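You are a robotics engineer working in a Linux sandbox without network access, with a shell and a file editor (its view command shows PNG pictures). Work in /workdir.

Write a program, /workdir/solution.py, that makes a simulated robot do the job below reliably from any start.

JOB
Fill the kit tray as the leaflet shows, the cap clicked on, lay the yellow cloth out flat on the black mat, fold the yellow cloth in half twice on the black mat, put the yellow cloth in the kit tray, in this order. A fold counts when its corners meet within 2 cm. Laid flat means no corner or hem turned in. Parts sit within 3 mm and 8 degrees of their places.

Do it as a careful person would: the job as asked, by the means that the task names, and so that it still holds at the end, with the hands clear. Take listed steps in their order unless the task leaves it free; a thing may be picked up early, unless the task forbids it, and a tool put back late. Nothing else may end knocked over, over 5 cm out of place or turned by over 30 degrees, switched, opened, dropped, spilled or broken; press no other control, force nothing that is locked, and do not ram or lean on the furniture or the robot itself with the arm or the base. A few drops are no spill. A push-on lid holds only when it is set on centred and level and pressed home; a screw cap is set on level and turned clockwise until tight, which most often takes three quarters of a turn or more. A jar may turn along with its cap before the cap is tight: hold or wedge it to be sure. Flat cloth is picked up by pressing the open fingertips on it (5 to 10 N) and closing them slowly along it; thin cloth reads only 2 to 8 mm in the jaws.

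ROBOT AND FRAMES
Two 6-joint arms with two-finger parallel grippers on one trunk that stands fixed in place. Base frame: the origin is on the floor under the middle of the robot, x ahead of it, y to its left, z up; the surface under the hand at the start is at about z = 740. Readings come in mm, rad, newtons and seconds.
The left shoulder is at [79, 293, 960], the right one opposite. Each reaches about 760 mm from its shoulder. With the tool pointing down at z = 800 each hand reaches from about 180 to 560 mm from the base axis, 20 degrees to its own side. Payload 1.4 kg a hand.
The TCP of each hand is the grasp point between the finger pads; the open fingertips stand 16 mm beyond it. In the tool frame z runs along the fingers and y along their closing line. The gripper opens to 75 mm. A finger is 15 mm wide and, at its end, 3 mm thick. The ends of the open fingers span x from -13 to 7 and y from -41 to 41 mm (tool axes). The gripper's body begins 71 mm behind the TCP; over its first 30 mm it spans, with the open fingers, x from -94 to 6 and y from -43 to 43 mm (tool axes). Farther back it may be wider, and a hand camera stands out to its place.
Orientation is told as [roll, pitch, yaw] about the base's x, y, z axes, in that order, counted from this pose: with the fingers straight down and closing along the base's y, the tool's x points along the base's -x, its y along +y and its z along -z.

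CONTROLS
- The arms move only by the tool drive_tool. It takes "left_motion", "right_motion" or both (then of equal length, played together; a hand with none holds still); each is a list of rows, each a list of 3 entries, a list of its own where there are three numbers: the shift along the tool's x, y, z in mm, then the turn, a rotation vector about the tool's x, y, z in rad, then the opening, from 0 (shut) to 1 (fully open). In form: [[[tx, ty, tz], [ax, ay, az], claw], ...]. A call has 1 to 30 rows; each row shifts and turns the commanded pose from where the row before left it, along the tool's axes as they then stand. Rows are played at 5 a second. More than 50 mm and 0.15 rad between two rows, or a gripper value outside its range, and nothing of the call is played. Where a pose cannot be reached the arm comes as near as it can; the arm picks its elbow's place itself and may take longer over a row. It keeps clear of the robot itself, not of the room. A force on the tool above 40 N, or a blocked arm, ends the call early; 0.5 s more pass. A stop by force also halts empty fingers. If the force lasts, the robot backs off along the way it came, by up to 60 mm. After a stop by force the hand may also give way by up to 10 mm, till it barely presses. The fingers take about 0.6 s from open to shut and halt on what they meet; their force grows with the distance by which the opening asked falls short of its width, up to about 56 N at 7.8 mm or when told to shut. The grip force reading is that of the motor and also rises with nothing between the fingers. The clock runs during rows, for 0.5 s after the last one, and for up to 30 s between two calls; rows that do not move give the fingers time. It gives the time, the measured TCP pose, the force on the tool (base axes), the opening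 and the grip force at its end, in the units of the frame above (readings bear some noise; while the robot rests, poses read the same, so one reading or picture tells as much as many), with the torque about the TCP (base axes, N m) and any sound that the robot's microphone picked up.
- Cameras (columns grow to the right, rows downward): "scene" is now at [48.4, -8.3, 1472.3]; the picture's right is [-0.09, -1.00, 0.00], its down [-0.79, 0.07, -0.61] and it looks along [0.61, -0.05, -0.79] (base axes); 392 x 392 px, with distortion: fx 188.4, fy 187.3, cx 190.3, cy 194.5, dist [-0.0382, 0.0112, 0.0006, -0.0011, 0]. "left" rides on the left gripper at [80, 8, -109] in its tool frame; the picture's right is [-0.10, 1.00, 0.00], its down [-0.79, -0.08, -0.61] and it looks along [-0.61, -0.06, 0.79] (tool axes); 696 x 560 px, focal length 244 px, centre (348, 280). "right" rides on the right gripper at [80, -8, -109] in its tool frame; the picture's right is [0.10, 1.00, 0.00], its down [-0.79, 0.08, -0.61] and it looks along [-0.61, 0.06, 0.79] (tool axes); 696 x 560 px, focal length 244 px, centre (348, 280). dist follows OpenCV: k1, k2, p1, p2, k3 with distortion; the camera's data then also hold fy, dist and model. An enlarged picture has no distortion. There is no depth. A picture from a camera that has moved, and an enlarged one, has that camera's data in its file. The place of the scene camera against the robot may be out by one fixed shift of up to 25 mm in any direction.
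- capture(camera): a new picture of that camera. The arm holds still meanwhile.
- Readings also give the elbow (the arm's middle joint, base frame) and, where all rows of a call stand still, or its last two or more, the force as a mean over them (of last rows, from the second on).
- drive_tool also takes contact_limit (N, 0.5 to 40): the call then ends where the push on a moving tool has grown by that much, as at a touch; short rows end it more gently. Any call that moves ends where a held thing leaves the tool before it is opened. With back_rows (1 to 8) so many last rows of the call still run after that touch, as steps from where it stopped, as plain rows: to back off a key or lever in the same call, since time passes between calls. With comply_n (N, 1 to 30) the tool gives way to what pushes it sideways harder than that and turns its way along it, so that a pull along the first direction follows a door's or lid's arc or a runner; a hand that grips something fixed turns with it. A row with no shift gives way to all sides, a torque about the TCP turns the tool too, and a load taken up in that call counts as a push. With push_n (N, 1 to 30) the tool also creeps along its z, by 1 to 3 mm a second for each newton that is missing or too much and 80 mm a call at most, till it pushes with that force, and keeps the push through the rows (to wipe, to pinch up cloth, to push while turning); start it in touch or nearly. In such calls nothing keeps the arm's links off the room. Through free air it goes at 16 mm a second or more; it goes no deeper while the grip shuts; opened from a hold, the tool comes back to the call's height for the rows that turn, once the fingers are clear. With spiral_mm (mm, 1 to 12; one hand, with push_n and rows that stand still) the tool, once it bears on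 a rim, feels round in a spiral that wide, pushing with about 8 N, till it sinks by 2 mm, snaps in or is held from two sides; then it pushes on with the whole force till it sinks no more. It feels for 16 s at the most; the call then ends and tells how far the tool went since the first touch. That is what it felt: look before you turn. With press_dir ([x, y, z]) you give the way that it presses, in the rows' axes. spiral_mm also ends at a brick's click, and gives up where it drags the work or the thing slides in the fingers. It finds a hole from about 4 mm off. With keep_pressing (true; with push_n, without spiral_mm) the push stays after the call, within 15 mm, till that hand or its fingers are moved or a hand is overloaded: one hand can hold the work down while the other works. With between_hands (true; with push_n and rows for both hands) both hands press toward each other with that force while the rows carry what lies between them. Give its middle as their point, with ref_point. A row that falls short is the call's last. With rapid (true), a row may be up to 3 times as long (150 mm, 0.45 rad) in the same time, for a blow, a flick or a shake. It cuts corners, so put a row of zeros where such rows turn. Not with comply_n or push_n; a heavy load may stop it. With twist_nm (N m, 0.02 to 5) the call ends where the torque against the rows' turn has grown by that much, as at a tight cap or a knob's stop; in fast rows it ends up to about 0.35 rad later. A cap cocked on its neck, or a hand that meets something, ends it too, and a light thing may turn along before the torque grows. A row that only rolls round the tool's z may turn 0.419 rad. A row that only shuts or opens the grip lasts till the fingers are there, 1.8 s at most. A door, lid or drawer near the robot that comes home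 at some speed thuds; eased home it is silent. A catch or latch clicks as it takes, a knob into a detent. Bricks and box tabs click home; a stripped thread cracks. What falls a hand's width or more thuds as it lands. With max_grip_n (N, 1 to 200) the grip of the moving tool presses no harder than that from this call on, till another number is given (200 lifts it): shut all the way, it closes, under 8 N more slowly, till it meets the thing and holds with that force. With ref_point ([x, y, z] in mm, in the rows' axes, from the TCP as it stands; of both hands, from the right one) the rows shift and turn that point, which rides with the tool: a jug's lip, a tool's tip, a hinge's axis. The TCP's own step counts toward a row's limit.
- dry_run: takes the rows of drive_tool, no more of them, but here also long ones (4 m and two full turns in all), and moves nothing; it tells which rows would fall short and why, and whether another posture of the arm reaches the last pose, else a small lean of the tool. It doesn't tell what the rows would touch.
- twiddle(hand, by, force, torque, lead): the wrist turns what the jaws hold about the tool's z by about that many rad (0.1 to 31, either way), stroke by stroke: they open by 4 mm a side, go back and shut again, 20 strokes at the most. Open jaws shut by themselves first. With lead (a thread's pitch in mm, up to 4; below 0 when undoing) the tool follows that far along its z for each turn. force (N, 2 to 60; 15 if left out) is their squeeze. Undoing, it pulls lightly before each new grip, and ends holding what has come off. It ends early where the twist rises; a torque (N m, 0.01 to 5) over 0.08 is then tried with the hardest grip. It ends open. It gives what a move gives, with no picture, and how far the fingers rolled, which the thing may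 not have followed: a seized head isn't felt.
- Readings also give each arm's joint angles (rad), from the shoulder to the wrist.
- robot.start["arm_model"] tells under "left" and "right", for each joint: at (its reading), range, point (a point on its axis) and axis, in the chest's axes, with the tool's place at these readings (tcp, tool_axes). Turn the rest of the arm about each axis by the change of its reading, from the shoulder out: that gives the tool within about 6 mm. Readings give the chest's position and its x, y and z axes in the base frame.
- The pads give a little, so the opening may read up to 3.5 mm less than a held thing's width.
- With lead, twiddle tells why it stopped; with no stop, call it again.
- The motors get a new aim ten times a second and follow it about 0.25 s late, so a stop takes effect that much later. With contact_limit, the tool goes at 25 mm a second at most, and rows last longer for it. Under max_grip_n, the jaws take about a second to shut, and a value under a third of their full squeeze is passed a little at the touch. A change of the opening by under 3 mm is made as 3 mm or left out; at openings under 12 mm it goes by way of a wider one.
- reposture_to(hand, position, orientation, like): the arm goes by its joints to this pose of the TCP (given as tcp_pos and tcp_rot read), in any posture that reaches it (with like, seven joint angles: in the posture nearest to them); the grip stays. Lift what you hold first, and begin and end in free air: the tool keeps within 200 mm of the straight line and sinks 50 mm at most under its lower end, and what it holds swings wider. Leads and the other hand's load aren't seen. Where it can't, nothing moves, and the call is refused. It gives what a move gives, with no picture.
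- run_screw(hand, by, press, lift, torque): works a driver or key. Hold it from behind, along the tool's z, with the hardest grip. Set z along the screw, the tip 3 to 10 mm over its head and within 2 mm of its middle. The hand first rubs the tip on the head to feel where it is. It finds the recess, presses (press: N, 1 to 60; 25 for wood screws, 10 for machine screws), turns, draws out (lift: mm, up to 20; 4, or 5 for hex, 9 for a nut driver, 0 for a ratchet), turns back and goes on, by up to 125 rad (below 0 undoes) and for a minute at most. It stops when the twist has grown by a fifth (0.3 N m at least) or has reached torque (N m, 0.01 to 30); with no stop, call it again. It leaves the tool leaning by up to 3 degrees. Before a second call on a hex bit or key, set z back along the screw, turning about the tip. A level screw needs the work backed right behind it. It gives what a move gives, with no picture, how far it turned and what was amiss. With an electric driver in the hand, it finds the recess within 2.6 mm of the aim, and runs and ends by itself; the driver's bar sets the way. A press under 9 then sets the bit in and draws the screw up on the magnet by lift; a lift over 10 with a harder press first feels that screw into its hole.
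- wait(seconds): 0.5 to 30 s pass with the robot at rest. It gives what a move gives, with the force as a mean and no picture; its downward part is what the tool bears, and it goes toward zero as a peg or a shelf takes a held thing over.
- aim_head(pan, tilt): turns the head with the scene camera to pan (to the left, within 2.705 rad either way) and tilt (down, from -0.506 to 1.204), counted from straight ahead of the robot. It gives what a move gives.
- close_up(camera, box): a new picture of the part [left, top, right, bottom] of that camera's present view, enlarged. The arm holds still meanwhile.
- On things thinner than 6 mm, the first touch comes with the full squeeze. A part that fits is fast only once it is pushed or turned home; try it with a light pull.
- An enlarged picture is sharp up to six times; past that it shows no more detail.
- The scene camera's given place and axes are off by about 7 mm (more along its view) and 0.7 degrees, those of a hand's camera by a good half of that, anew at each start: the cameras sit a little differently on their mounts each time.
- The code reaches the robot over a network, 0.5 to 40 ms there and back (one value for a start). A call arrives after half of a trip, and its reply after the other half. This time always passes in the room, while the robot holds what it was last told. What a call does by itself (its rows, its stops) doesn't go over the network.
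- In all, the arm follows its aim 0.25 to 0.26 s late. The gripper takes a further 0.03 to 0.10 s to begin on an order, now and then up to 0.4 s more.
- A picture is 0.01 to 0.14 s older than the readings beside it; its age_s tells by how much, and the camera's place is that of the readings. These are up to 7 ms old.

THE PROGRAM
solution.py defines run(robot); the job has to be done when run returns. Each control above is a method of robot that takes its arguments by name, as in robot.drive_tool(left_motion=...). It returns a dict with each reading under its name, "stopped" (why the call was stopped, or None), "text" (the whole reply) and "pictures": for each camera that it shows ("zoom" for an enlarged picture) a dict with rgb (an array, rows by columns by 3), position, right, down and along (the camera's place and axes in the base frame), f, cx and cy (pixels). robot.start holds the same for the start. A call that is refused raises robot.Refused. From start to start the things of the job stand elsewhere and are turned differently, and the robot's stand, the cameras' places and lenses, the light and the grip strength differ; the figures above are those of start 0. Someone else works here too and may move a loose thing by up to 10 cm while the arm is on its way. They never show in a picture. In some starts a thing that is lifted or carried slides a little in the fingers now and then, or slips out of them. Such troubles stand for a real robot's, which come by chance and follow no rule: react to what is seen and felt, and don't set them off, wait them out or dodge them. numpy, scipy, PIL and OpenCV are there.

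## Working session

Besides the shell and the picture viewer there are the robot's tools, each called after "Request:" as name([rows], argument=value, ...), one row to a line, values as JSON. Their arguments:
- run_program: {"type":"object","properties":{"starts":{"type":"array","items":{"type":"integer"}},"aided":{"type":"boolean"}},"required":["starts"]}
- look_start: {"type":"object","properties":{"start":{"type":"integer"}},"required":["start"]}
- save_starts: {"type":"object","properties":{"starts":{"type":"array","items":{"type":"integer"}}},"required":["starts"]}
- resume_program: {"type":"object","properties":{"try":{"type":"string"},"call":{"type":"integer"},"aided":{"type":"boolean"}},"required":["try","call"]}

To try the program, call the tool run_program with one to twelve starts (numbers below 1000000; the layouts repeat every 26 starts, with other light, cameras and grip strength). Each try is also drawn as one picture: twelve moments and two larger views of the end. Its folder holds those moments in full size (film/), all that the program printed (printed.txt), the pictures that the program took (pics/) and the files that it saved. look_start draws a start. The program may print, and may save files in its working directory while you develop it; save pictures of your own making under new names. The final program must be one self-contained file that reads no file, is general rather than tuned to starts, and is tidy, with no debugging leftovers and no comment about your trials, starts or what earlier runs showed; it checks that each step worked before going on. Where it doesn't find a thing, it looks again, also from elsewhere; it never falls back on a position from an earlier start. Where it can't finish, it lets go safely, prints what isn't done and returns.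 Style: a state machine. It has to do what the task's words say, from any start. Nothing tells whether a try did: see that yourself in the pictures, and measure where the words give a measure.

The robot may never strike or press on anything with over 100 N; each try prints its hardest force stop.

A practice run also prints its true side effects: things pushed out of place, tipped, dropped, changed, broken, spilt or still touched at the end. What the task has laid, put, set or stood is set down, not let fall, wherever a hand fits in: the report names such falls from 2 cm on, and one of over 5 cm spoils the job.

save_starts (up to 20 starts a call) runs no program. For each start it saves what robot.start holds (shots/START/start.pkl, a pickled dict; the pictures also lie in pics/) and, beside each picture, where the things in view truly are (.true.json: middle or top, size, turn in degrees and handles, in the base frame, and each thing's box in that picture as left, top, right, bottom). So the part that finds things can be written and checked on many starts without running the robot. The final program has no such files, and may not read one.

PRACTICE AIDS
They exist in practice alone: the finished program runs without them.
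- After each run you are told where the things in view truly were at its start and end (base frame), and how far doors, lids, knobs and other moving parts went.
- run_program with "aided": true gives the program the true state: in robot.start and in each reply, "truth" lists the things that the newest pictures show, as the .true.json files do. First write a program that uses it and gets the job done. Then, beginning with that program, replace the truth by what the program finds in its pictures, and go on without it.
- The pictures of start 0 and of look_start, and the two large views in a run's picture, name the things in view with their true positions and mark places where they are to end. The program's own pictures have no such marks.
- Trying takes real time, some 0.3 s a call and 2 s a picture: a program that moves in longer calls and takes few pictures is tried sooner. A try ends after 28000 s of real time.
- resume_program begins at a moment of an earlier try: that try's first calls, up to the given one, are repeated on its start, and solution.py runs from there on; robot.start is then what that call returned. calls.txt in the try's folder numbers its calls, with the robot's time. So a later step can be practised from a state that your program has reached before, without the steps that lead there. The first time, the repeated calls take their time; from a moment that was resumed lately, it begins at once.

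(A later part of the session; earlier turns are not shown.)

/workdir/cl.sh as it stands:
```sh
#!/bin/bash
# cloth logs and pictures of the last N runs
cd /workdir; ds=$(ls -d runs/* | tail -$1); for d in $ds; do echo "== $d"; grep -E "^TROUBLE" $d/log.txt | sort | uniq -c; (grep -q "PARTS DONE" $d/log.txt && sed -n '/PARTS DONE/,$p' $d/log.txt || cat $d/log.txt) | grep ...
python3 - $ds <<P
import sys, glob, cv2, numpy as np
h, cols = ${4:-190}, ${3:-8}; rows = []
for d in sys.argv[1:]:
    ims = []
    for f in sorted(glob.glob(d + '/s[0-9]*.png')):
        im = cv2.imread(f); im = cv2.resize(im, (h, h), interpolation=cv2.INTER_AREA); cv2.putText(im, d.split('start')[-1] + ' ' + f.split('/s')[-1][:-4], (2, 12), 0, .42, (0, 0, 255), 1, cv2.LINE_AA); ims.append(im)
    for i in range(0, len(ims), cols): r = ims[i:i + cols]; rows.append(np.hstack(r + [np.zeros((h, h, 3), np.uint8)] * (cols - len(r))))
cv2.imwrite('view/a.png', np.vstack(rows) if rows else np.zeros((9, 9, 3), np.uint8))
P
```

```bash
cd /workdir; ./cl.sh 1 "." 5 300 220; grep -i "reach\|stopped\|meet" runs/153_start55/spy.txt | cut -c1-420; sed -n 236,250p runs/153_start55/spy.txt | cut -c1-400
```

```text
== runs/153_start55
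      2 TROUBLE a hand was stopped on its way: None
      1 TROUBLE a hand was stopped on its way: stopped in row 3 (right hand): the force on the tool passed its limit at 40 N (the readings are from after the stop); the commanded pose is now the measured one
STATE flatten 392.3 1
  truth [[-81,375,1],[-70,281,1],[-32,175,1],[-190,264,-31]] top 61.0 open 0.34
#1 call 6 area 20874 sides [198. 127.  60. 238.] diag [269. 147.] nicks [18.3  2.8 23.2  5.9] bulge 49.1
STATE lay_out 394.6 4
   grab ((0.1),(0.39),210,([-65.,380.]),([-36.,172.]))
   gaps 3.0 2.3 width 125 span 154 turn 1.66 lane [20. 38.] 0.8 (1,280) [42.0,42.0]
   hang 3.0 2.2 [([2.,2.,3.]),([1.,1.,1.])]
   hang [[-59,-124,257],[-60,-125,185],[105,-98,315],[-37,-158,157]] top 326.0 open 0.16
STATE flatten 454.6 6
  truth [[-127,149,7],[-12,4,6],[131,183,1],[42,-20,1]] top 36.0 open 0.48
#2 call 41 area 29749 sides [282. 158. 101. 184.] diag [225. 248.] nicks [0.4 5.1 0.2 8.9] bulge 40.9
STATE lay_out 461.1 7
   grab ((0.28),(0.42),238,([-124., 151.]),([ 42.,-20.]))
   gaps 2.2 2.3 width 151 span 154 turn 0.79 lane [20. -0.] 0.8 (-1,280) [42.0,42.0]
   hang 2.2 2.3 [([-1., 2.,-5.]),([ 2., 0.,-2.])]
   hang [[-66,152,269],[-66,177,81],[168,163,116],[100,167,271]] top 310.0 open 0.22
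STATE flatten 512.5 9
   peek 139 [ 210.54 -191.73] True
  truth [[-109,-140,1],[-104,111,1],[144,117,5],[126,-122,1]] top 8.0 open 0.98
#3 call 80 area 64173 sides [250. 246. 254. 253.] diag [360. 349.] nicks [ 0.4  1.8  2.8 12.5] bulge 2.9
STATE smooth 531.2 10
   stroke True ((0.01),[(([ 112.,-108.]),([-1.,50.])),(([-64., 70.]),([-1.,50.]))])
STATE flatten 550.5 10
   peek 141 [ 210.84 -146.38] True
  truth [[-139,-108,1],[-140,146,1],[113,147,5],[91,-91,1]] top 7.0 open 0.98
#4 call 100 area 64690 sides [256. 249. 248. 254.] diag [358. 354.] nicks [ 0.4  2.8  1.8 13. ] bulge 3.7
STATE smooth 565.3 10
   stroke True ((0.0),[(([ 77.,-76.]),([ 0.,51.])),(([-96.,103.]),([ 0.,51.]))])
STATE flatten 583.1 11
   peek 150 [211.21 -96.63] True
  truth [[-177,-73,1],[-174,181,0],[79,178,5],[56,-57,1]] top 6.0 open 0.99
#5 call 118 area 64426 sides [256. 249. 249. 250.] diag [357. 354.] nicks [ 1.   3.3  0.1 12.5] bulge 3.4
STATE smooth 595.7 11
   stroke True ((0.0),[(([ 42.,-44.]),([ 0.,50.])),(([-131., 136.]),([ 0.,50.]))])
STATE flatten 612.5 12
   peek 101 [210.91 -67.19] True
  truth [[-173,-36,-44],[-173,214,-26],[46,193,9],[18,-27,1]] top 21.0 open 0.86
#6 call 136 area 55343 sides [226. 251. 217. 242.] diag [324. 339.] nicks [ 1.7  3.5  5.6 13.4] bulge 7.9
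STATE lay_out 626.9 12
   grab ((0.04),(0.51),242,([ 46.,195.]),([ 14.,-45.]))
   gaps 2.0 2.3 width 141 span 154 turn 1.62 lane [20. 38.] 0.8 (1,280) [42.0,42.0]
TROUBLE a hand was stopped on its way: None
STATE survey 674.5 14
STATE flatten 676.8 14
  truth [[-37,-92,1],[-78,153,1],[-2,149,15],[68,-7,1]] top 39.0 open 0.44
#7 call 173 area 29637 sides [115. 260. 167. 184.] diag [275. 244.] nicks [11.3  7.8 26.1  5.8] bulge 13.7
STATE lay_out 677.7 14
   grab ((0.23),(0.54),247,([-80.,152.]),([-38.,-92.]))
   gaps 2.3 2.2 width 148 span 154 turn 1.5 lane [20. -0.] 0.8 (-1,280) [42.0,42.0]
TROUBLE a hand was stopped on its way: None
STATE survey 719.5 15
STATE flatten 720.3 15
  truth [[-61,-82,1],[-94,141,1],[-28,152,8],[70,-12,1]] top 40.0 open 0.45
#8 call 203 area 29346 sides [101. 227. 177. 202.] diag [260. 244.] nicks [10.2  0.5 20.   6.1] bulge 10.1
STATE lay_out 721.1 15
   grab ((0.08),(0.21),223,([-94.,139.]),([-62.,-81.]))
   gaps 2.4 2.0 width 132 span 154 turn 1.56 lane [ 0. 20.] 0.8 (-1,330) [42.0,42.0]
   hang 2.3 2.0 [([7.,6.,1.]),([ -6.,  3.,-23.])]
   hang [[84,241,257],[-66,224,278],[-120,242,78],[91,231,100]] top 304.0 open 0.16
STATE flatten 771.6 17
   peek 94 [ 210.96 -169.53] True
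  truth [[127,-127,1],[-110,-113,1],[-114,138,7],[135,120,1]] top 10.0 open 0.95
#9 call 240 area 62013 sides [251. 242. 250. 246.] diag [342. 357.] nicks [ 1.5  1.  15.5  0.4] bulge 9.8
STATE smooth 786.2 17
   stroke True ((0.49),[(([-90.,-74.]),([56.,-4.])),(([96.,83.]),([56.,-4.]))])
TROUBLE a hand was stopped on its way: stopped in row 3 (right hand): the force on the tool passed its limit at 40 N (the readings are from after the stop); the commanded pose is now the measured one
CRASH olution.py",line 2901,in run
    job = G['job'] = resumed(robot); job.run(P.get('state','flatten'))
                                     ~~~~~~~^^^^^^^^^^^^^^^^^^^^^^^^^^^
  File "solution.py",line 2638,in run
    self.let_go()
    ~~~~~~~~~~~^^
  File "solution.py",line 2652,in let_go
    rig.park(*rig.arms)
    ~~~~~~~~^^^^^^^^^^^
  File "solution.py",line 775,in park
    self.swing({arm: np.([-1.15,-0.1,1.8,1.35,1.57,0.0]) for arm in arms})
    ~~~~~~~~~~^^^^^^^^^^^^^^^^^^^^^^^^^^^^^^^^^^^^^^^^^^^^^^^^^^^^^^^^^^^^^^^^^^^^^^
  File "solution.py",line 766,in swing
    raise Trouble("the arms are in each other's way")
<run_path>.Trouble: the arms are in each other's way
159 660.2 drive_tool {'left_motion': 22, 'right_motion': 22}  left hand out of reach, approached as far as the arm can: row 8 (row 8: the arm would meet the other arm; short by 7.0 mm and 0.035 rad) [[434.4, -103.6, 937.1], 2.0, [8.2, -10.2, 2.7], [368.9, -210.6, 940.0], 2.3, [-4.1, -0.7, -1.6]]
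160 661.1 drive_tool {'right_motion': 14, 'left_motion': 14}  right hand out of reach, approached as far as the arm can: row 1 (row 1: the arm would meet the other arm; short by 1.0 mm and 0.052 rad) [[433.3, -106.7, 941.7], 2.0, [0.7, -1.8, 0.1], [369.3, -210.6, 940.6], 2.3, [-3.9, -0.8, -2.1]]
190 707.5 drive_tool {'right_motion': 1}  right hand out of reach, approached as far as the arm can: row 1 (row 1: the arm would meet the other arm; short by 5.0 mm and 0.017 rad) [[264.3, -169.0, 758.5], 2.2, [-0.7, -0.3, -1.2]]
191 708.5 drive_tool {'left_motion': 4, 'right_motion': 4}  right hand out of reach, approached as far as the arm can: row 2 (row 2: the arm would meet the other arm; short by 14.0 mm and 0.0 rad) [[365.0, -70.3, 795.7], 2.3, [0.2, 0.5, -2.7], [265.1, -168.9, 779.4], 2.2, [0.5, -0.5, -2.5]]
214 739.1 drive_tool {'right_motion': 2}  right hand out of reach, approached as far as the arm can: row 2 (row 2: the arm would meet the other arm; short by 4.0 mm and 0.0 rad) [[260.5, -158.4, 807.3], 42.0, [-0.4, -1.7, 1.1]]
219 744.9 drive_tool {'left_motion': 8, 'right_motion': 8}  left hand out of reach, approached as far as the arm can: row 4 (row 4: the arm would meet the other arm; short by 5.0 mm and 0.0 rad) [[357.3, -62.2, 765.9], 2.4, [2.4, -0.8, -0.8], [256.3, -154.4, 757.0], 23.8, [0.5, -0.9, 5.2]]
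220 745.7 drive_tool {'right_motion': 1}  right hand out of reach, approached as far as the arm can: row 1 (row 1: the arm would meet the other arm; short by 22.0 mm and 0.035 rad) [[256.0, -154.3, 756.9], 2.0, [-0.5, 0.8, 5.0]]
247 800.1 drive_tool {'right_motion': 3, 'left_motion': 3} stopped in row 3 (right hand): the force on the tool passed its limit at 40 N (the readings are from after the stop); the commanded pose is now the measured one stops so far: 1, the hardest at 40 N | stopped in row 3 (right hand): the force on the tool passed its limit at 40 N (the readings are from after the stop); the commanded pose is now the measured one 
236 None close_up {'camera': 'scene', 'box': [146, 173, 225, 252]}   []
237 783.1 drive_tool {'right_motion': 12}   [[256.1, -235.5, 830.9], 50.0, [0.6, -0.2, 1.8]]
238 None capture {'camera': 'right'}   []
239 786.2 drive_tool {'right_motion': 12}   [[145.7, -504.4, 1001.4], 50.0, [1.1, 1.3, -3.3]]
240 None capture {'camera': 'scene'}   []
241 793.2 drive_tool {'right_motion': 30, 'left_motion': 30}   [[584.2, 92.7, 885.0], 0.0, [2.1, -1.4, 1.5], [215.7, -178.4, 796.9], 0.0, [-0.2, -0.8, 1.4]]
242 795.7 drive_tool {'right_motion': 10, 'left_motion': 10}   [[466.6, -192.3, 827.8], 0.0, [-4.5, 5.9, -1.0], [215.5, -178.5, 796.9], 0.0, [-0.5, 0.2, 0.1]]
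243 796.9 drive_tool {'right_motion': 3, 'left_motion': 3}   [[467.9, -194.4, 784.0], 0.0, [0.1, 0.1, 1.7], [214.9, -179.4, 757.3], 0.0, [-1.7, -1.3, 9.0]]
244 797.6 drive_tool {'right_motion': 1, 'left_motion': 1}   [[461.8, -197.8, 780.1], 0.0, [4.6, -4.1, 0.2], [214.7, -178.4, 758.2], 0.0, [-0.9, -2.4, -1.6]]
245 798.4 drive_tool {'right_motion': 1}   [[219.7, -171.4, 761.9], 0.0, [1.7, 1.6, -3.7]]
246 799.1 drive_tool {'right_motion': 1}   [[223.1, -167.5, 768.8], 0.0, [-0.3, -0.5, -2.4]]
247 800.1 drive_tool {'right_motion': 3, 'left_motion': 3} stopped in row 3 (right hand): the force on the tool passed its limit at 40 N (the readings are from after the stop); the commanded pose is now the measured one stops so far: 1, the hardest at 40 N | stopped in row 3 (right hand): the force on the tool passed its limit at 40 N (the readings are from after the stop); the commanded pose is n
248 800.8 reposture_to {'hand': 'left', 'position': [460.5987536390004, -196.69911131178515, 776.100230879999], 'orientation': [-0.65400327831133, -0.48300020782158337, 0.19900067975981517], 'like': [0.8425155930333897, 1.1254210889198466, 0.0, 1.1295572599551187, 0.09528101966313345, 1.5816741200773683, 0.8702417208857695]}  stops so far: 1, the hardest at 40 N []
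249 801.6 reposture_to {'hand': 'right', 'position': [218.29999326877203, -172.09990811713365, 758.0997175128845], 'orientation': [0.00500037688621191, -0.013999330325939363, 1.2039999361858973], 'like': [0.7638386810655938, 0.319797589878819, 0.0, 2.48797688195913, 0.32339804075367795, 1.56035344225473, -0.44011279802856473]}  stops so far: 1, the hardest at 40 N []
```

View /workdir/view/a.png

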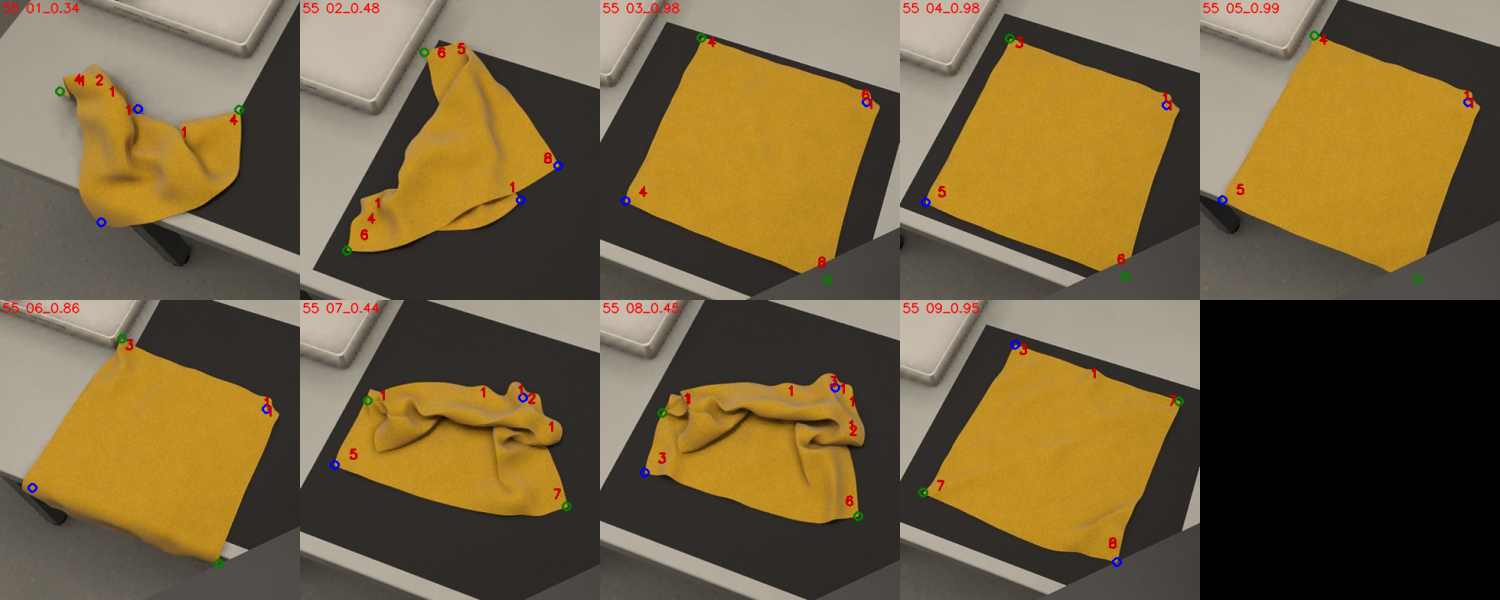

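```bash
cd /workdir; ls runs/153_start55 runs/153_start55/film; python3 -c "
import cv2
im=cv2.imread('runs/153_start55/s03_0.98.png'); print(im.shape); h,w=im.shape[:2]
c=im[int(h*.22):int(h*.47), int(w*.75):]; cv2.imwrite('view/b.png', cv2.resize(c,None,fx=5,fy=5,interpolation=cv2.INTER_CUBIC))"
```

```text
runs/153_start55:
calls.txt
d01.pkl
d02.pkl
d03.pkl
d04.pkl
d05.pkl
d06.pkl
d07.pkl
d08.pkl
d09.pkl
film
film.png
log.txt
p03.png
p04.png
p05.png
p06.png
p09.png
pics
printed.txt
s01_0.34.png
s02_0.48.png
s03_0.98.png
s04_0.98.png
s05_0.99.png
s06_0.86.png
s07_0.44.png
s08_0.45.png
s09_0.95.png
solution.py
spy.txt

runs/153_start55/film:
00_392s.png
01_419s.png
02_461s.png
03_488s.png
04_526s.png
05_561s.png
06_596s.png
07_627s.png
08_678s.png
09_719s.png
10_757s.png
11_802s.png
(392, 392, 3)
```

View /workdir/runs/153_start55/film.png

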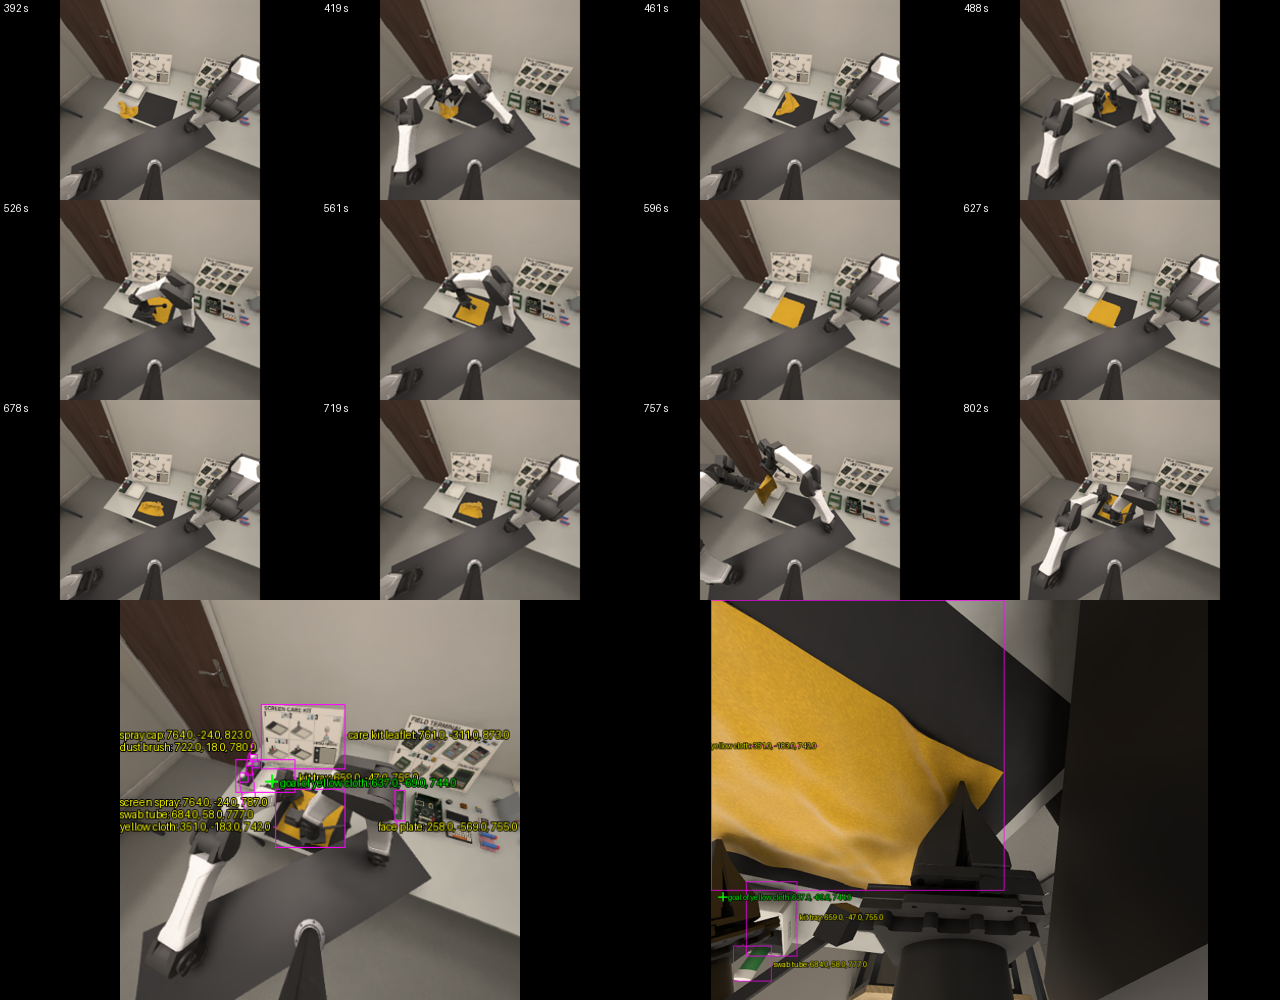

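View /workdir/view/b.png

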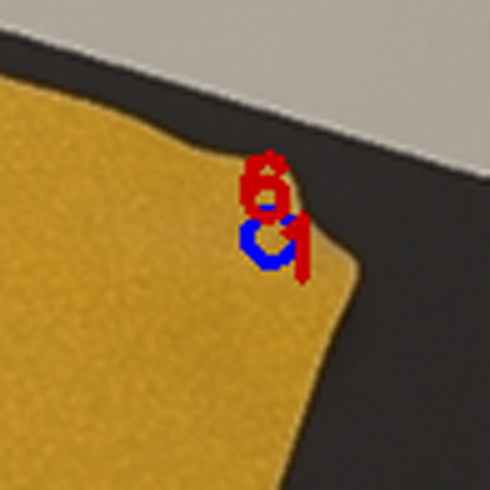

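```bash
cd /workdir; for d in runs/1[2-5][0-9]_*; do grep -h "out of reach" $d/spy.txt 2>/dev/null | sed -E 's/.*drive_tool (\{[^}]*\}).*(row [0-9]+: [^)]*)\).*/\1 \2/' | sed "s|^|$(basename $d) |" | cut -c1-170; done | tail -50; sed -n 1,60p src/00_head.py
```

```text
133_start55 {'left_motion': 8, 'right_motion': 8} row 1: the arm would meet the other arm; short by 5.0 mm and 0.0 rad
133_start55 {'left_motion': 1} row 1: the arm would meet the robot's body; short by 10.0 mm and 0.0 rad
133_start55 {'left_motion': 1} row 1: the arm would meet the robot's body; short by 11.0 mm and 0.0 rad
133_start55 {'left_motion': 1} row 1: the arm would meet the robot's body; short by 12.0 mm and 0.0 rad
133_start55 {'left_motion': 3} row 1: the arm would meet the robot's body; short by 32.0 mm and 0.07 rad
133_start55 {'left_motion': 8} row 1: the arm would meet the robot's body; short by 33.0 mm and 0.07 rad
133_start55 {'left_motion': 5} row 1: the arm would meet the robot's body; short by 28.0 mm and 0.07 rad
133_start55 {'left_motion': 27, 'right_motion': 27} row 27: the arm would meet the other arm; short by 4.0 mm and 0.0 rad
135_start52 {'left_motion': 4, 'right_motion': 4} row 4: the arm would meet the other arm; short by 6.0 mm and 0.0 rad
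135_start52 {'left_motion': 20, 'right_motion': 20} row 1: the arm would meet the other arm; short by 10.0 mm and 0.017 rad
135_start52 {'left_motion': 8, 'right_motion': 8} row 5: the arm would meet the other arm; short by 4.0 mm and 0.0 rad
138_start55 {'left_motion': 4} row 3: the arm would meet the other arm; short by 8.0 mm and 0.0 rad
138_start55 {'left_motion': 2} row 1: the arm would meet the other arm; short by 17.0 mm and 0.0 rad
138_start55 {'left_motion': 10} row 1: the arm would meet the other arm; short by 6.0 mm and 0.0 rad
138_start55 {'left_motion': 3} row 1: the arm would meet the other arm; short by 47.0 mm and 0.052 rad
138_start55 {'left_motion': 8} row 1: the arm would meet the other arm; short by 49.0 mm and 0.052 rad
138_start55 {'left_motion': 5} row 1: the arm would meet the other arm; short by 43.0 mm and 0.052 rad
138_start55 {'left_motion': 3} row 1: the arm would meet the other arm; short by 17.0 mm and 0.0 rad
138_start55 {'left_motion': 2} row 1: the arm would meet the other arm; short by 12.0 mm and 0.0 rad
138_start55 {'left_motion': 1} row 1: the arm would meet the other arm; short by 6.0 mm and 0.017 rad
138_start55 {'left_motion': 1} row 1: the arm would meet the other arm; short by 11.0 mm and 0.017 rad
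138_start55 {'left_motion': 1} row 1: the arm would meet the other arm; short by 12.0 mm and 0.017 rad
138_start55 {'left_motion': 1} row 1: the arm would meet the other arm; short by 12.0 mm and 0.017 rad
138_start55 {'left_motion': 3} row 1: the arm would meet the other arm; short by 23.0 mm and 0.07 rad
138_start55 {'left_motion': 8} row 1: the arm would meet the other arm; short by 8.0 mm and 0.017 rad
138_start55 {'left_motion': 1} row 1: the arm would meet the other arm; short by 18.0 mm and 0.052 rad
138_start55 {'left_motion': 3} row 1: the arm would meet the other arm; short by 14.0 mm and 0.0 rad
138_start55 {'left_motion': 5} row 1: the arm would meet the other arm; short by 18.0 mm and 0.017 rad
138_start55 {'left_motion': 4} row 1: the arm would meet the other arm; short by 20.0 mm and 0.017 rad
138_start55 {'left_motion': 13} row 1: the arm would meet the other arm; short by 7.0 mm and 0.0 rad
138_start55 {'left_motion': 3} row 1: the arm would meet the other arm; short by 48.0 mm and 0.035 rad
138_start55 {'left_motion': 8} row 1: the arm would meet the other arm; short by 48.0 mm and 0.035 rad
138_start55 {'left_motion': 5} row 1: the arm would meet the other arm; short by 45.0 mm and 0.035 rad
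138_start55 {'left_motion': 4} row 1: the arm would meet the other arm; short by 19.0 mm and 0.017 rad
138_start55 {'left_motion': 5} row 1: the arm would meet the other arm; short by 19.0 mm and 0.0 rad
138_start55 {'left_motion': 8, 'right_motion': 8} row 5: the arm would meet the other arm; short by 4.0 mm and 0.0 rad
138_start55 {'left_motion': 3} row 1: the arm would meet the robot's body; short by 25.0 mm and 0.052 rad
150_start53 {'left_motion': 4, 'right_motion': 4} row 4: the arm would meet the robot's body; short by 5.0 mm and 0.0 rad
150_start53 {'left_motion': 4, 'right_motion': 4} row 1: the arm would meet the robot's body; short by 28.0 mm and 0.052 rad
153_start55 {'left_motion': 22, 'right_motion': 22} row 8: the arm would meet the other arm; short by 7.0 mm and 0.035 rad
153_start55 {'right_motion': 14, 'left_motion': 14} row 1: the arm would meet the other arm; short by 1.0 mm and 0.052 rad
153_start55 {'right_motion': 1} row 1: the arm would meet the other arm; short by 5.0 mm and 0.017 rad
153_start55 {'left_motion': 4, 'right_motion': 4} row 2: the arm would meet the other arm; short by 14.0 mm and 0.0 rad
153_start55 {'right_motion': 2} row 2: the arm would meet the other arm; short by 4.0 mm and 0.0 rad
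153_start55 {'left_motion': 8, 'right_motion': 8} row 4: the arm would meet the other arm; short by 5.0 mm and 0.0 rad
153_start55 {'right_motion': 1} row 1: the arm would meet the other arm; short by 22.0 mm and 0.035 rad
"""Pack the screen care kit: parts into the foam, cap on, cloth flat, folded twice, into the tray.

Lengths are in mm and angles in rad. The world frame is the base frame as the scene camera first
sees the mat in it; both arms and all cameras are calibrated against the mat's edges.
"""
import functools
import itertools

import cv2
import numpy as np
from scipy import ndimage, optimize
from scipy.spatial.transform import Rotation

HANDS = ("left", "right")
TABLE_Z = 740.0
UP = np.array([0.0, 0.0, 1.0])
TOOL_DOWN = np.diag([-1.0, 1.0, -1.0])
FULL_GAP = 75.0
TIP = 16.0                                  # the fingertips stand this far beyond the TCP
MAT_HALF = np.array([155.0, 175.0])         # along the bench's depth and width


class Trouble(Exception):
    """A step could not be done."""
```

```bash
cd /workdir; cat dev/u1.py; for d in runs/14[4-9]_*; do echo == $d; grep -v "^STATE\|peek" $d/log.txt | cut -c1-170 | head -14; sed -n '/^def untuck/,/^Job.untuck/p' $d/solution.py | grep -n "for \|starts\|depth" | cut -c1-170 | head -5; done
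```

```text
def untuck(job):
    H, rig = job.cloth, job.rig
    for depth in G['depths']:
        outline = job.look_at_cloth(3); sheet = Sheet(outline, rig.mat.yaw); SHOW(sheet)
        k = sheet.nicks.argmax(); P = sheet.corners[k]; d = unit(sheet.centre - P); n = sheet.nicks[k]
        if n < 8: return 'done'
        spot = P + d * (2 * n + depth); plans = []
        for arm in rig.arms:
            for other in ([P + d * a + left_of(d) * b for a, b in ((260, 0), (290, 0), (220, 60), (220, -60))] if G['two'] else [None]):
                spots = {arm: spot} | ({} if other is None else {rig.other(arm): other})
                p = H.plan({a: s + d * 30 for a, s in spots.items()}, dict.fromkeys(spots, d), 0.8)
                if p: plans.append((p[0], arm, p[1], spots))
        _, arm, ways, spots = min(plans, key=lambda p: p[0]); log(arm.name, 'nick', n, 'depth', depth, 'tilt', np.arccos(-ways[arm][1][2, 2]))
        H.approach(spots, ways, 0); H.hover(spots, 22); rig.settle(*spots); H.hover(spots, 2, step=6)
        H.slide({a: (s, s) for a, s in spots.items()}, 4, rows=2); CLOTH('press')
        for t in range(0, G['run'], 15):
            H.slide({a: (s + d * t, s + d * (t + 15)) for a, s in spots.items()}, 4, rows=3); CLOTH('drag'); log('  at', ((H.touch(arm) - P) @ d).round(1), (cross2(d, H.touch(arm) - P)).round(1))
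        ends = {a: H.touch(a) for a in spots}; H.hover(ends, 4, step=50); H.hover(ends, 50)
    outline = job.look_at_cloth(3); SHOW(Sheet(outline, rig.mat.yaw))
    return 'done'
Job.untuck = untuck
== runs/144_start53
  truth [[-143, 122, 2], [77, 72, 1], [126, -115, 1], [-124, -131, 1]] top 16.0 open 0.96
#1 call 6 area 62832 sides [255. 263. 251. 232.] diag [342. 364.] nicks [27.   9.6  1.3  2.3] bulge 22.5 worth 0.34 hem 0.81 chord 254
   gaps 2.2 2.2 width 155 span 156 turn -0.06 lane [0. 0.] 0.0 (-1, 330) [42.0, 42.0]
   hang 2.2 2.2 [array([ 1., -0., -6.]), array([-2.,  0.,  2.])]
   hang [[224, 78, 269], [214, 71, 110], [207, -140, 127], [208, -67, 270]] top 323.0 open 0.16
  truth [[-135, 124, 2], [120, 113, 1], [109, -139, 1], [-135, -131, 1]] top 12.0 open 0.99
#2 call 38 area 64521 sides [255. 255. 246. 250.] diag [353. 358.] nicks [4.3 1.  0.4 3. ] bulge 4.3 worth 0.58 hem 0.88 chord 252
   gaps 2.2 2.2 width 155 span 155 turn 0.04 lane [0. 0.] 0.0 (-1, 330) [42.0, 42.0]
   hang 2.2 2.2 [array([-1.,  1., -6.]), array([-3., -0., -0.])]
   hang [[217, 86, 270], [215, 75, 107], [212, -146, 132], [215, -73, 271]] top 324.0 open 0.16
  truth [[-135, 127, 2], [119, 122, 1], [118, -129, 1], [-133, -129, 1]] top 10.0 open 0.99
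#3 call 70 area 65544 sides [254. 256. 253. 250.] diag [357. 359.] nicks [4.3 0.6 0.6 3.5] bulge 4.5 worth 0.59 hem 0.83 chord 253
   gaps 2.1 2.2 width 155 span 156 turn 0.04 lane [0. 0.] 0.0 (-1, 330) [42.0, 42.0]
   hang 2.1 2.2 [array([-2.,  1., -8.]), array([-3., -0., -2.])]
== runs/145_start43
  truth [[127, 95, 1], [110, -139, 1], [-124, -162, 1], [-130, 91, 1]] top 13.0 open 0.99
#1 call 6 area 64664 sides [254. 251. 252. 252.] diag [357. 356.] nicks [ 1.8  1.3  0.5 17.4] bulge 14.1 worth 0.18 hem 0.95 chord 251
   gaps 2.0 2.2 width 159 span 154 turn 0.0 lane [  0. -38.] 0.0 (-1, 330) [42.0, 42.0]
   hang 2.0 2.2 [array([-0., -0., -2.]), array([-3., -2., -1.])]
   hang [[239, 86, 119], [211, -136, 135], [213, -105, 267], [220, 52, 281]] top 326.0 open 0.14
  truth [[126, 80, 1], [99, -153, 1], [-137, -164, 1], [-130, 88, 1]] top 13.0 open 1.0
#2 call 41 area 64487 sides [253. 252. 252. 251.] diag [359. 354.] nicks [ 2.5  2.   2.5 16. ] bulge 13.5 worth 0.51 hem 0.97 chord 250
   gaps 2.0 2.2 width 160 span 154 turn 0.04 lane [  0. -38.] 0.0 (-1, 330) [42.0, 42.0]
   hang 2.0 2.2 [array([ 0., -2.,  2.]), array([-2., -1.,  2.])]
   hang [[237, 83, 126], [215, -133, 130], [207, -101, 267], [221, 50, 284]] top 329.0 open 0.15
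  truth [[126, 76, 1], [95, -155, 1], [-144, -162, 1], [-130, 90, 1]] top 13.0 open 1.0
#3 call 78 area 64584 sides [253. 252. 251. 252.] diag [359. 354.] nicks [ 3.1  2.6  2.  16.3] bulge 13.4 worth 0.57 hem 0.86 chord 251
   gaps 2.0 2.2 width 159 span 154 turn 0.08 lane [  0. -38.] 0.0 (-1, 330) [42.0, 42.0]
   hang 2.0 2.2 [array([-2., -4.,  1.]), array([-1., -2.,  4.])]
== runs/146_start43
  truth [[127, 95, 1], [110, -139, 1], [-124, -162, 1], [-130, 91, 1]] top 13.0 open 0.99
#1 call 6 area 64664 sides [254. 251. 252. 252.] diag [357. 356.] nicks [ 1.8  1.3  0.5 17.4] bulge 14.1
[(np.float64(0.76), 'right', np.float64(0.8), np.float64(0.9), np.float64(2.0), np.float64(1.0))]
out [[127, 95, 1], [110, -139, 1], [-124, -162, 1], [-130, 91, 1]] top 13.0 open 0.99
in [[127, 95, 1], [119, -130, 1], [-119, -165, 1], [-130, 90, 1]] top 14.0 open 0.98
8.1
slot [[127, 95, 1], [118, -134, 1], [-119, -165, 1], [-130, 90, 1]] top 12.0 open 0.98
sweep [[127, 95, 1], [117, -134, 1], [-119, -165, 1], [-130, 90, 1]] top 12.0 open 0.98
sweep [[127, 95, 1], [117, -134, 1], [-119, -165, 1], [-130, 90, 1]] top 12.0 open 0.98
sweep [[127, 95, 1], [117, -134, 1], [-119, -165, 1], [-130, 90, 1]] top 12.0 open 0.98
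  truth [[127, 95, 1], [117, -134, 1], [-119, -165, 1], [-130, 90, 1]] top 12.0 open 0.98
#2 call 39 area 64315 sides [254. 252. 253. 247.] diag [356. 355.] nicks [ 2.   1.   0.5 15.8] bulge 13.4
4:    for j, arm, sense in itertools.product((k - 1, (k + 1) % 4), rig.arms, (1, -1)):
11:    log([(round(p[0], 2), p[1].name, *np.round(p[6:], 1)) for p in plans])
13:    pts = np.vstack([at(P + box_corners([80, 80]), h) for h in (0, 60)])
14:    above, near, touch = rig.joint_path(arm, [(jaw_tcp(outside, height, axes), axes) for height in (50, 12, 0)])
21:    H.skim(arm, [(xy, height, axes) for xy, height in zip(np.linspace(outside, inside, 12), heights)], 2); FILM('in', pts)
== runs/147_start53
  truth [[-143, 122, 2], [77, 72, 1], [126, -115, 1], [-124, -131, 1]] top 16.0 open 0.96
#1 call 6 area 62832 sides [255. 263. 251. 232.] diag [342. 364.] nicks [27.   9.6  1.3  2.3] bulge 22.5
[]
CRASH Traceback (most recent call last):
  File "solution.py", line 2779, in run
    try: fn(robot)
         ~~^^^^^^^
  File "solution.py", line 2828, in run
    job = G['job'] = resumed(robot); job.run(P.get('state', 'flatten'))
                                     ~~~~~~~^^^^^^^^^^^^^^^^^^^^^^^^^^^
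  File "solution.py", line 2594, in run
    state = getattr(self, state)()
  File "solution.py", line 2852, in untuck
    _, arm, axes, outside, inside, end, *_ = min(plans, key=lambda p: p[0])
4:    for j, arm, sense in itertools.product((k - 1, (k + 1) % 4), rig.arms, (1, -1)):
11:    log([(round(p[0], 2), p[1].name, *np.round(p[6:], 1)) for p in plans])
13:    pts = np.vstack([at(P + box_corners([80, 80]), h) for h in (0, 60)])
14:    above, near, touch = rig.joint_path(arm, [(jaw_tcp(outside, height, axes), axes) for height in (50, 12, 0)])
21:    H.skim(arm, [(xy, height, axes) for xy, height in zip(np.linspace(outside, inside, 12), heights)], 2); FILM('in', pts)
== runs/148_start43
  truth [[127, 95, 1], [110, -139, 1], [-124, -162, 1], [-130, 91, 1]] top 13.0 open 0.99
#1 call 6 area 64666 sides [254. 251. 252. 252.] diag [357. 356.] nicks [ 1.9  1.2  0.3 17.4] bulge 14.1
left nick 17.361160239065004 depth 14 tilt 0.0
press [[127, 95, 1], [111, -139, 1], [-124, -162, 1], [-130, 91, 1]] top 16.0 open 0.99
  at 51.2 0.6
drag [[127, 94, 1], [111, -139, 1], [-124, -162, 1], [-130, 91, 1]] top 20.0 open 0.98
drag [[127, 94, 1], [110, -134, 1], [-124, -162, 1], [-130, 91, 1]] top 19.0 open 0.96
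  truth [[127, 94, 1], [108, -136, 1], [-124, -162, 1], [-130, 91, 1]] top 14.0 open 0.98
#2 call 20 area 64099 sides [255. 251. 248. 252.] diag [357. 354.] nicks [ 2.6  1.2  0.2 18.8] bulge 15.9
left nick 18.836639123622252 depth 8 tilt 0.0
press [[127, 94, 1], [108, -137, 1], [-124, -162, 1], [-130, 91, 1]] top 9.0 open 0.98
  at 46.2 0.9
drag [[127, 93, 1], [106, -134, 1], [-124, -162, 1], [-130, 91, 1]] top 12.0 open 0.97
drag [[127, 93, 1], [94, -123, 1], [-124, -162, 1], [-130, 91, 1]] top 16.0 open 0.94
3:    for depth in G['depths']:
7:        spot = P + d * (2 * n + depth)
8:        plans = [(p[0], arm, p[1]) for arm in rig.arms if (p := H.plan({arm: spot}, {arm: d}, 0.3))]
9:        _, arm, ways = min(plans, key=lambda p: p[0]); log(arm.name, 'nick', n, 'depth', depth, 'tilt', np.arccos(-ways[arm][1][2, 2]))
12:        for a in (0, 15):
== runs/149_start43
  truth [[127, 95, 1], [110, -139, 1], [-124, -162, 1], [-130, 91, 1]] top 13.0 open 0.99
#1 call 6 area 64666 sides [254. 251. 252. 252.] diag [357. 356.] nicks [ 1.9  1.2  0.3 17.3] bulge 14.1
right nick 17.322057945666536 depth 14 tilt 0.4499999999999993
press [[127, 95, 1], [110, -140, 1], [-124, -162, 1], [-130, 91, 1]] top 15.0 open 0.99
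drag [[123, 99, 1], [109, -138, 1], [-124, -161, 1], [-135, 90, 1]] top 14.0 open 1.0
  at 56.0 1.2
drag [[111, 110, 1], [104, -133, 1], [-133, -151, 1], [-147, 99, 1]] top 17.0 open 0.98
  at 71.6 0.8
drag [[99, 121, 1], [105, -127, 1], [-141, -142, 1], [-159, 107, 1]] top 15.0 open 0.99
  at 86.5 -0.6
drag [[88, 131, 1], [93, -118, 1], [-151, -134, 1], [-170, 116, 1]] top 15.0 open 0.98
  at 102.6 -0.6
drag [[77, 142, 1], [83, -108, 1], [-161, -124, 1], [-181, 125, 0]] top 14.0 open 0.98
  at 116.7 -0.5
3:    for depth in G['depths']:
7:        spot = P + d * (2 * n + depth); plans = []
8:        for arm in rig.arms:
9:            for other in ([P + d * a + left_of(d) * b for a, b in ((260, 0), (290, 0), (220, 60), (220, -60))] if G['two'] else [None]):
11:                p = H.plan({a: s + d * 30 for a, s in spots.items()}, dict.fromkeys(spots, d), 0.8)
```

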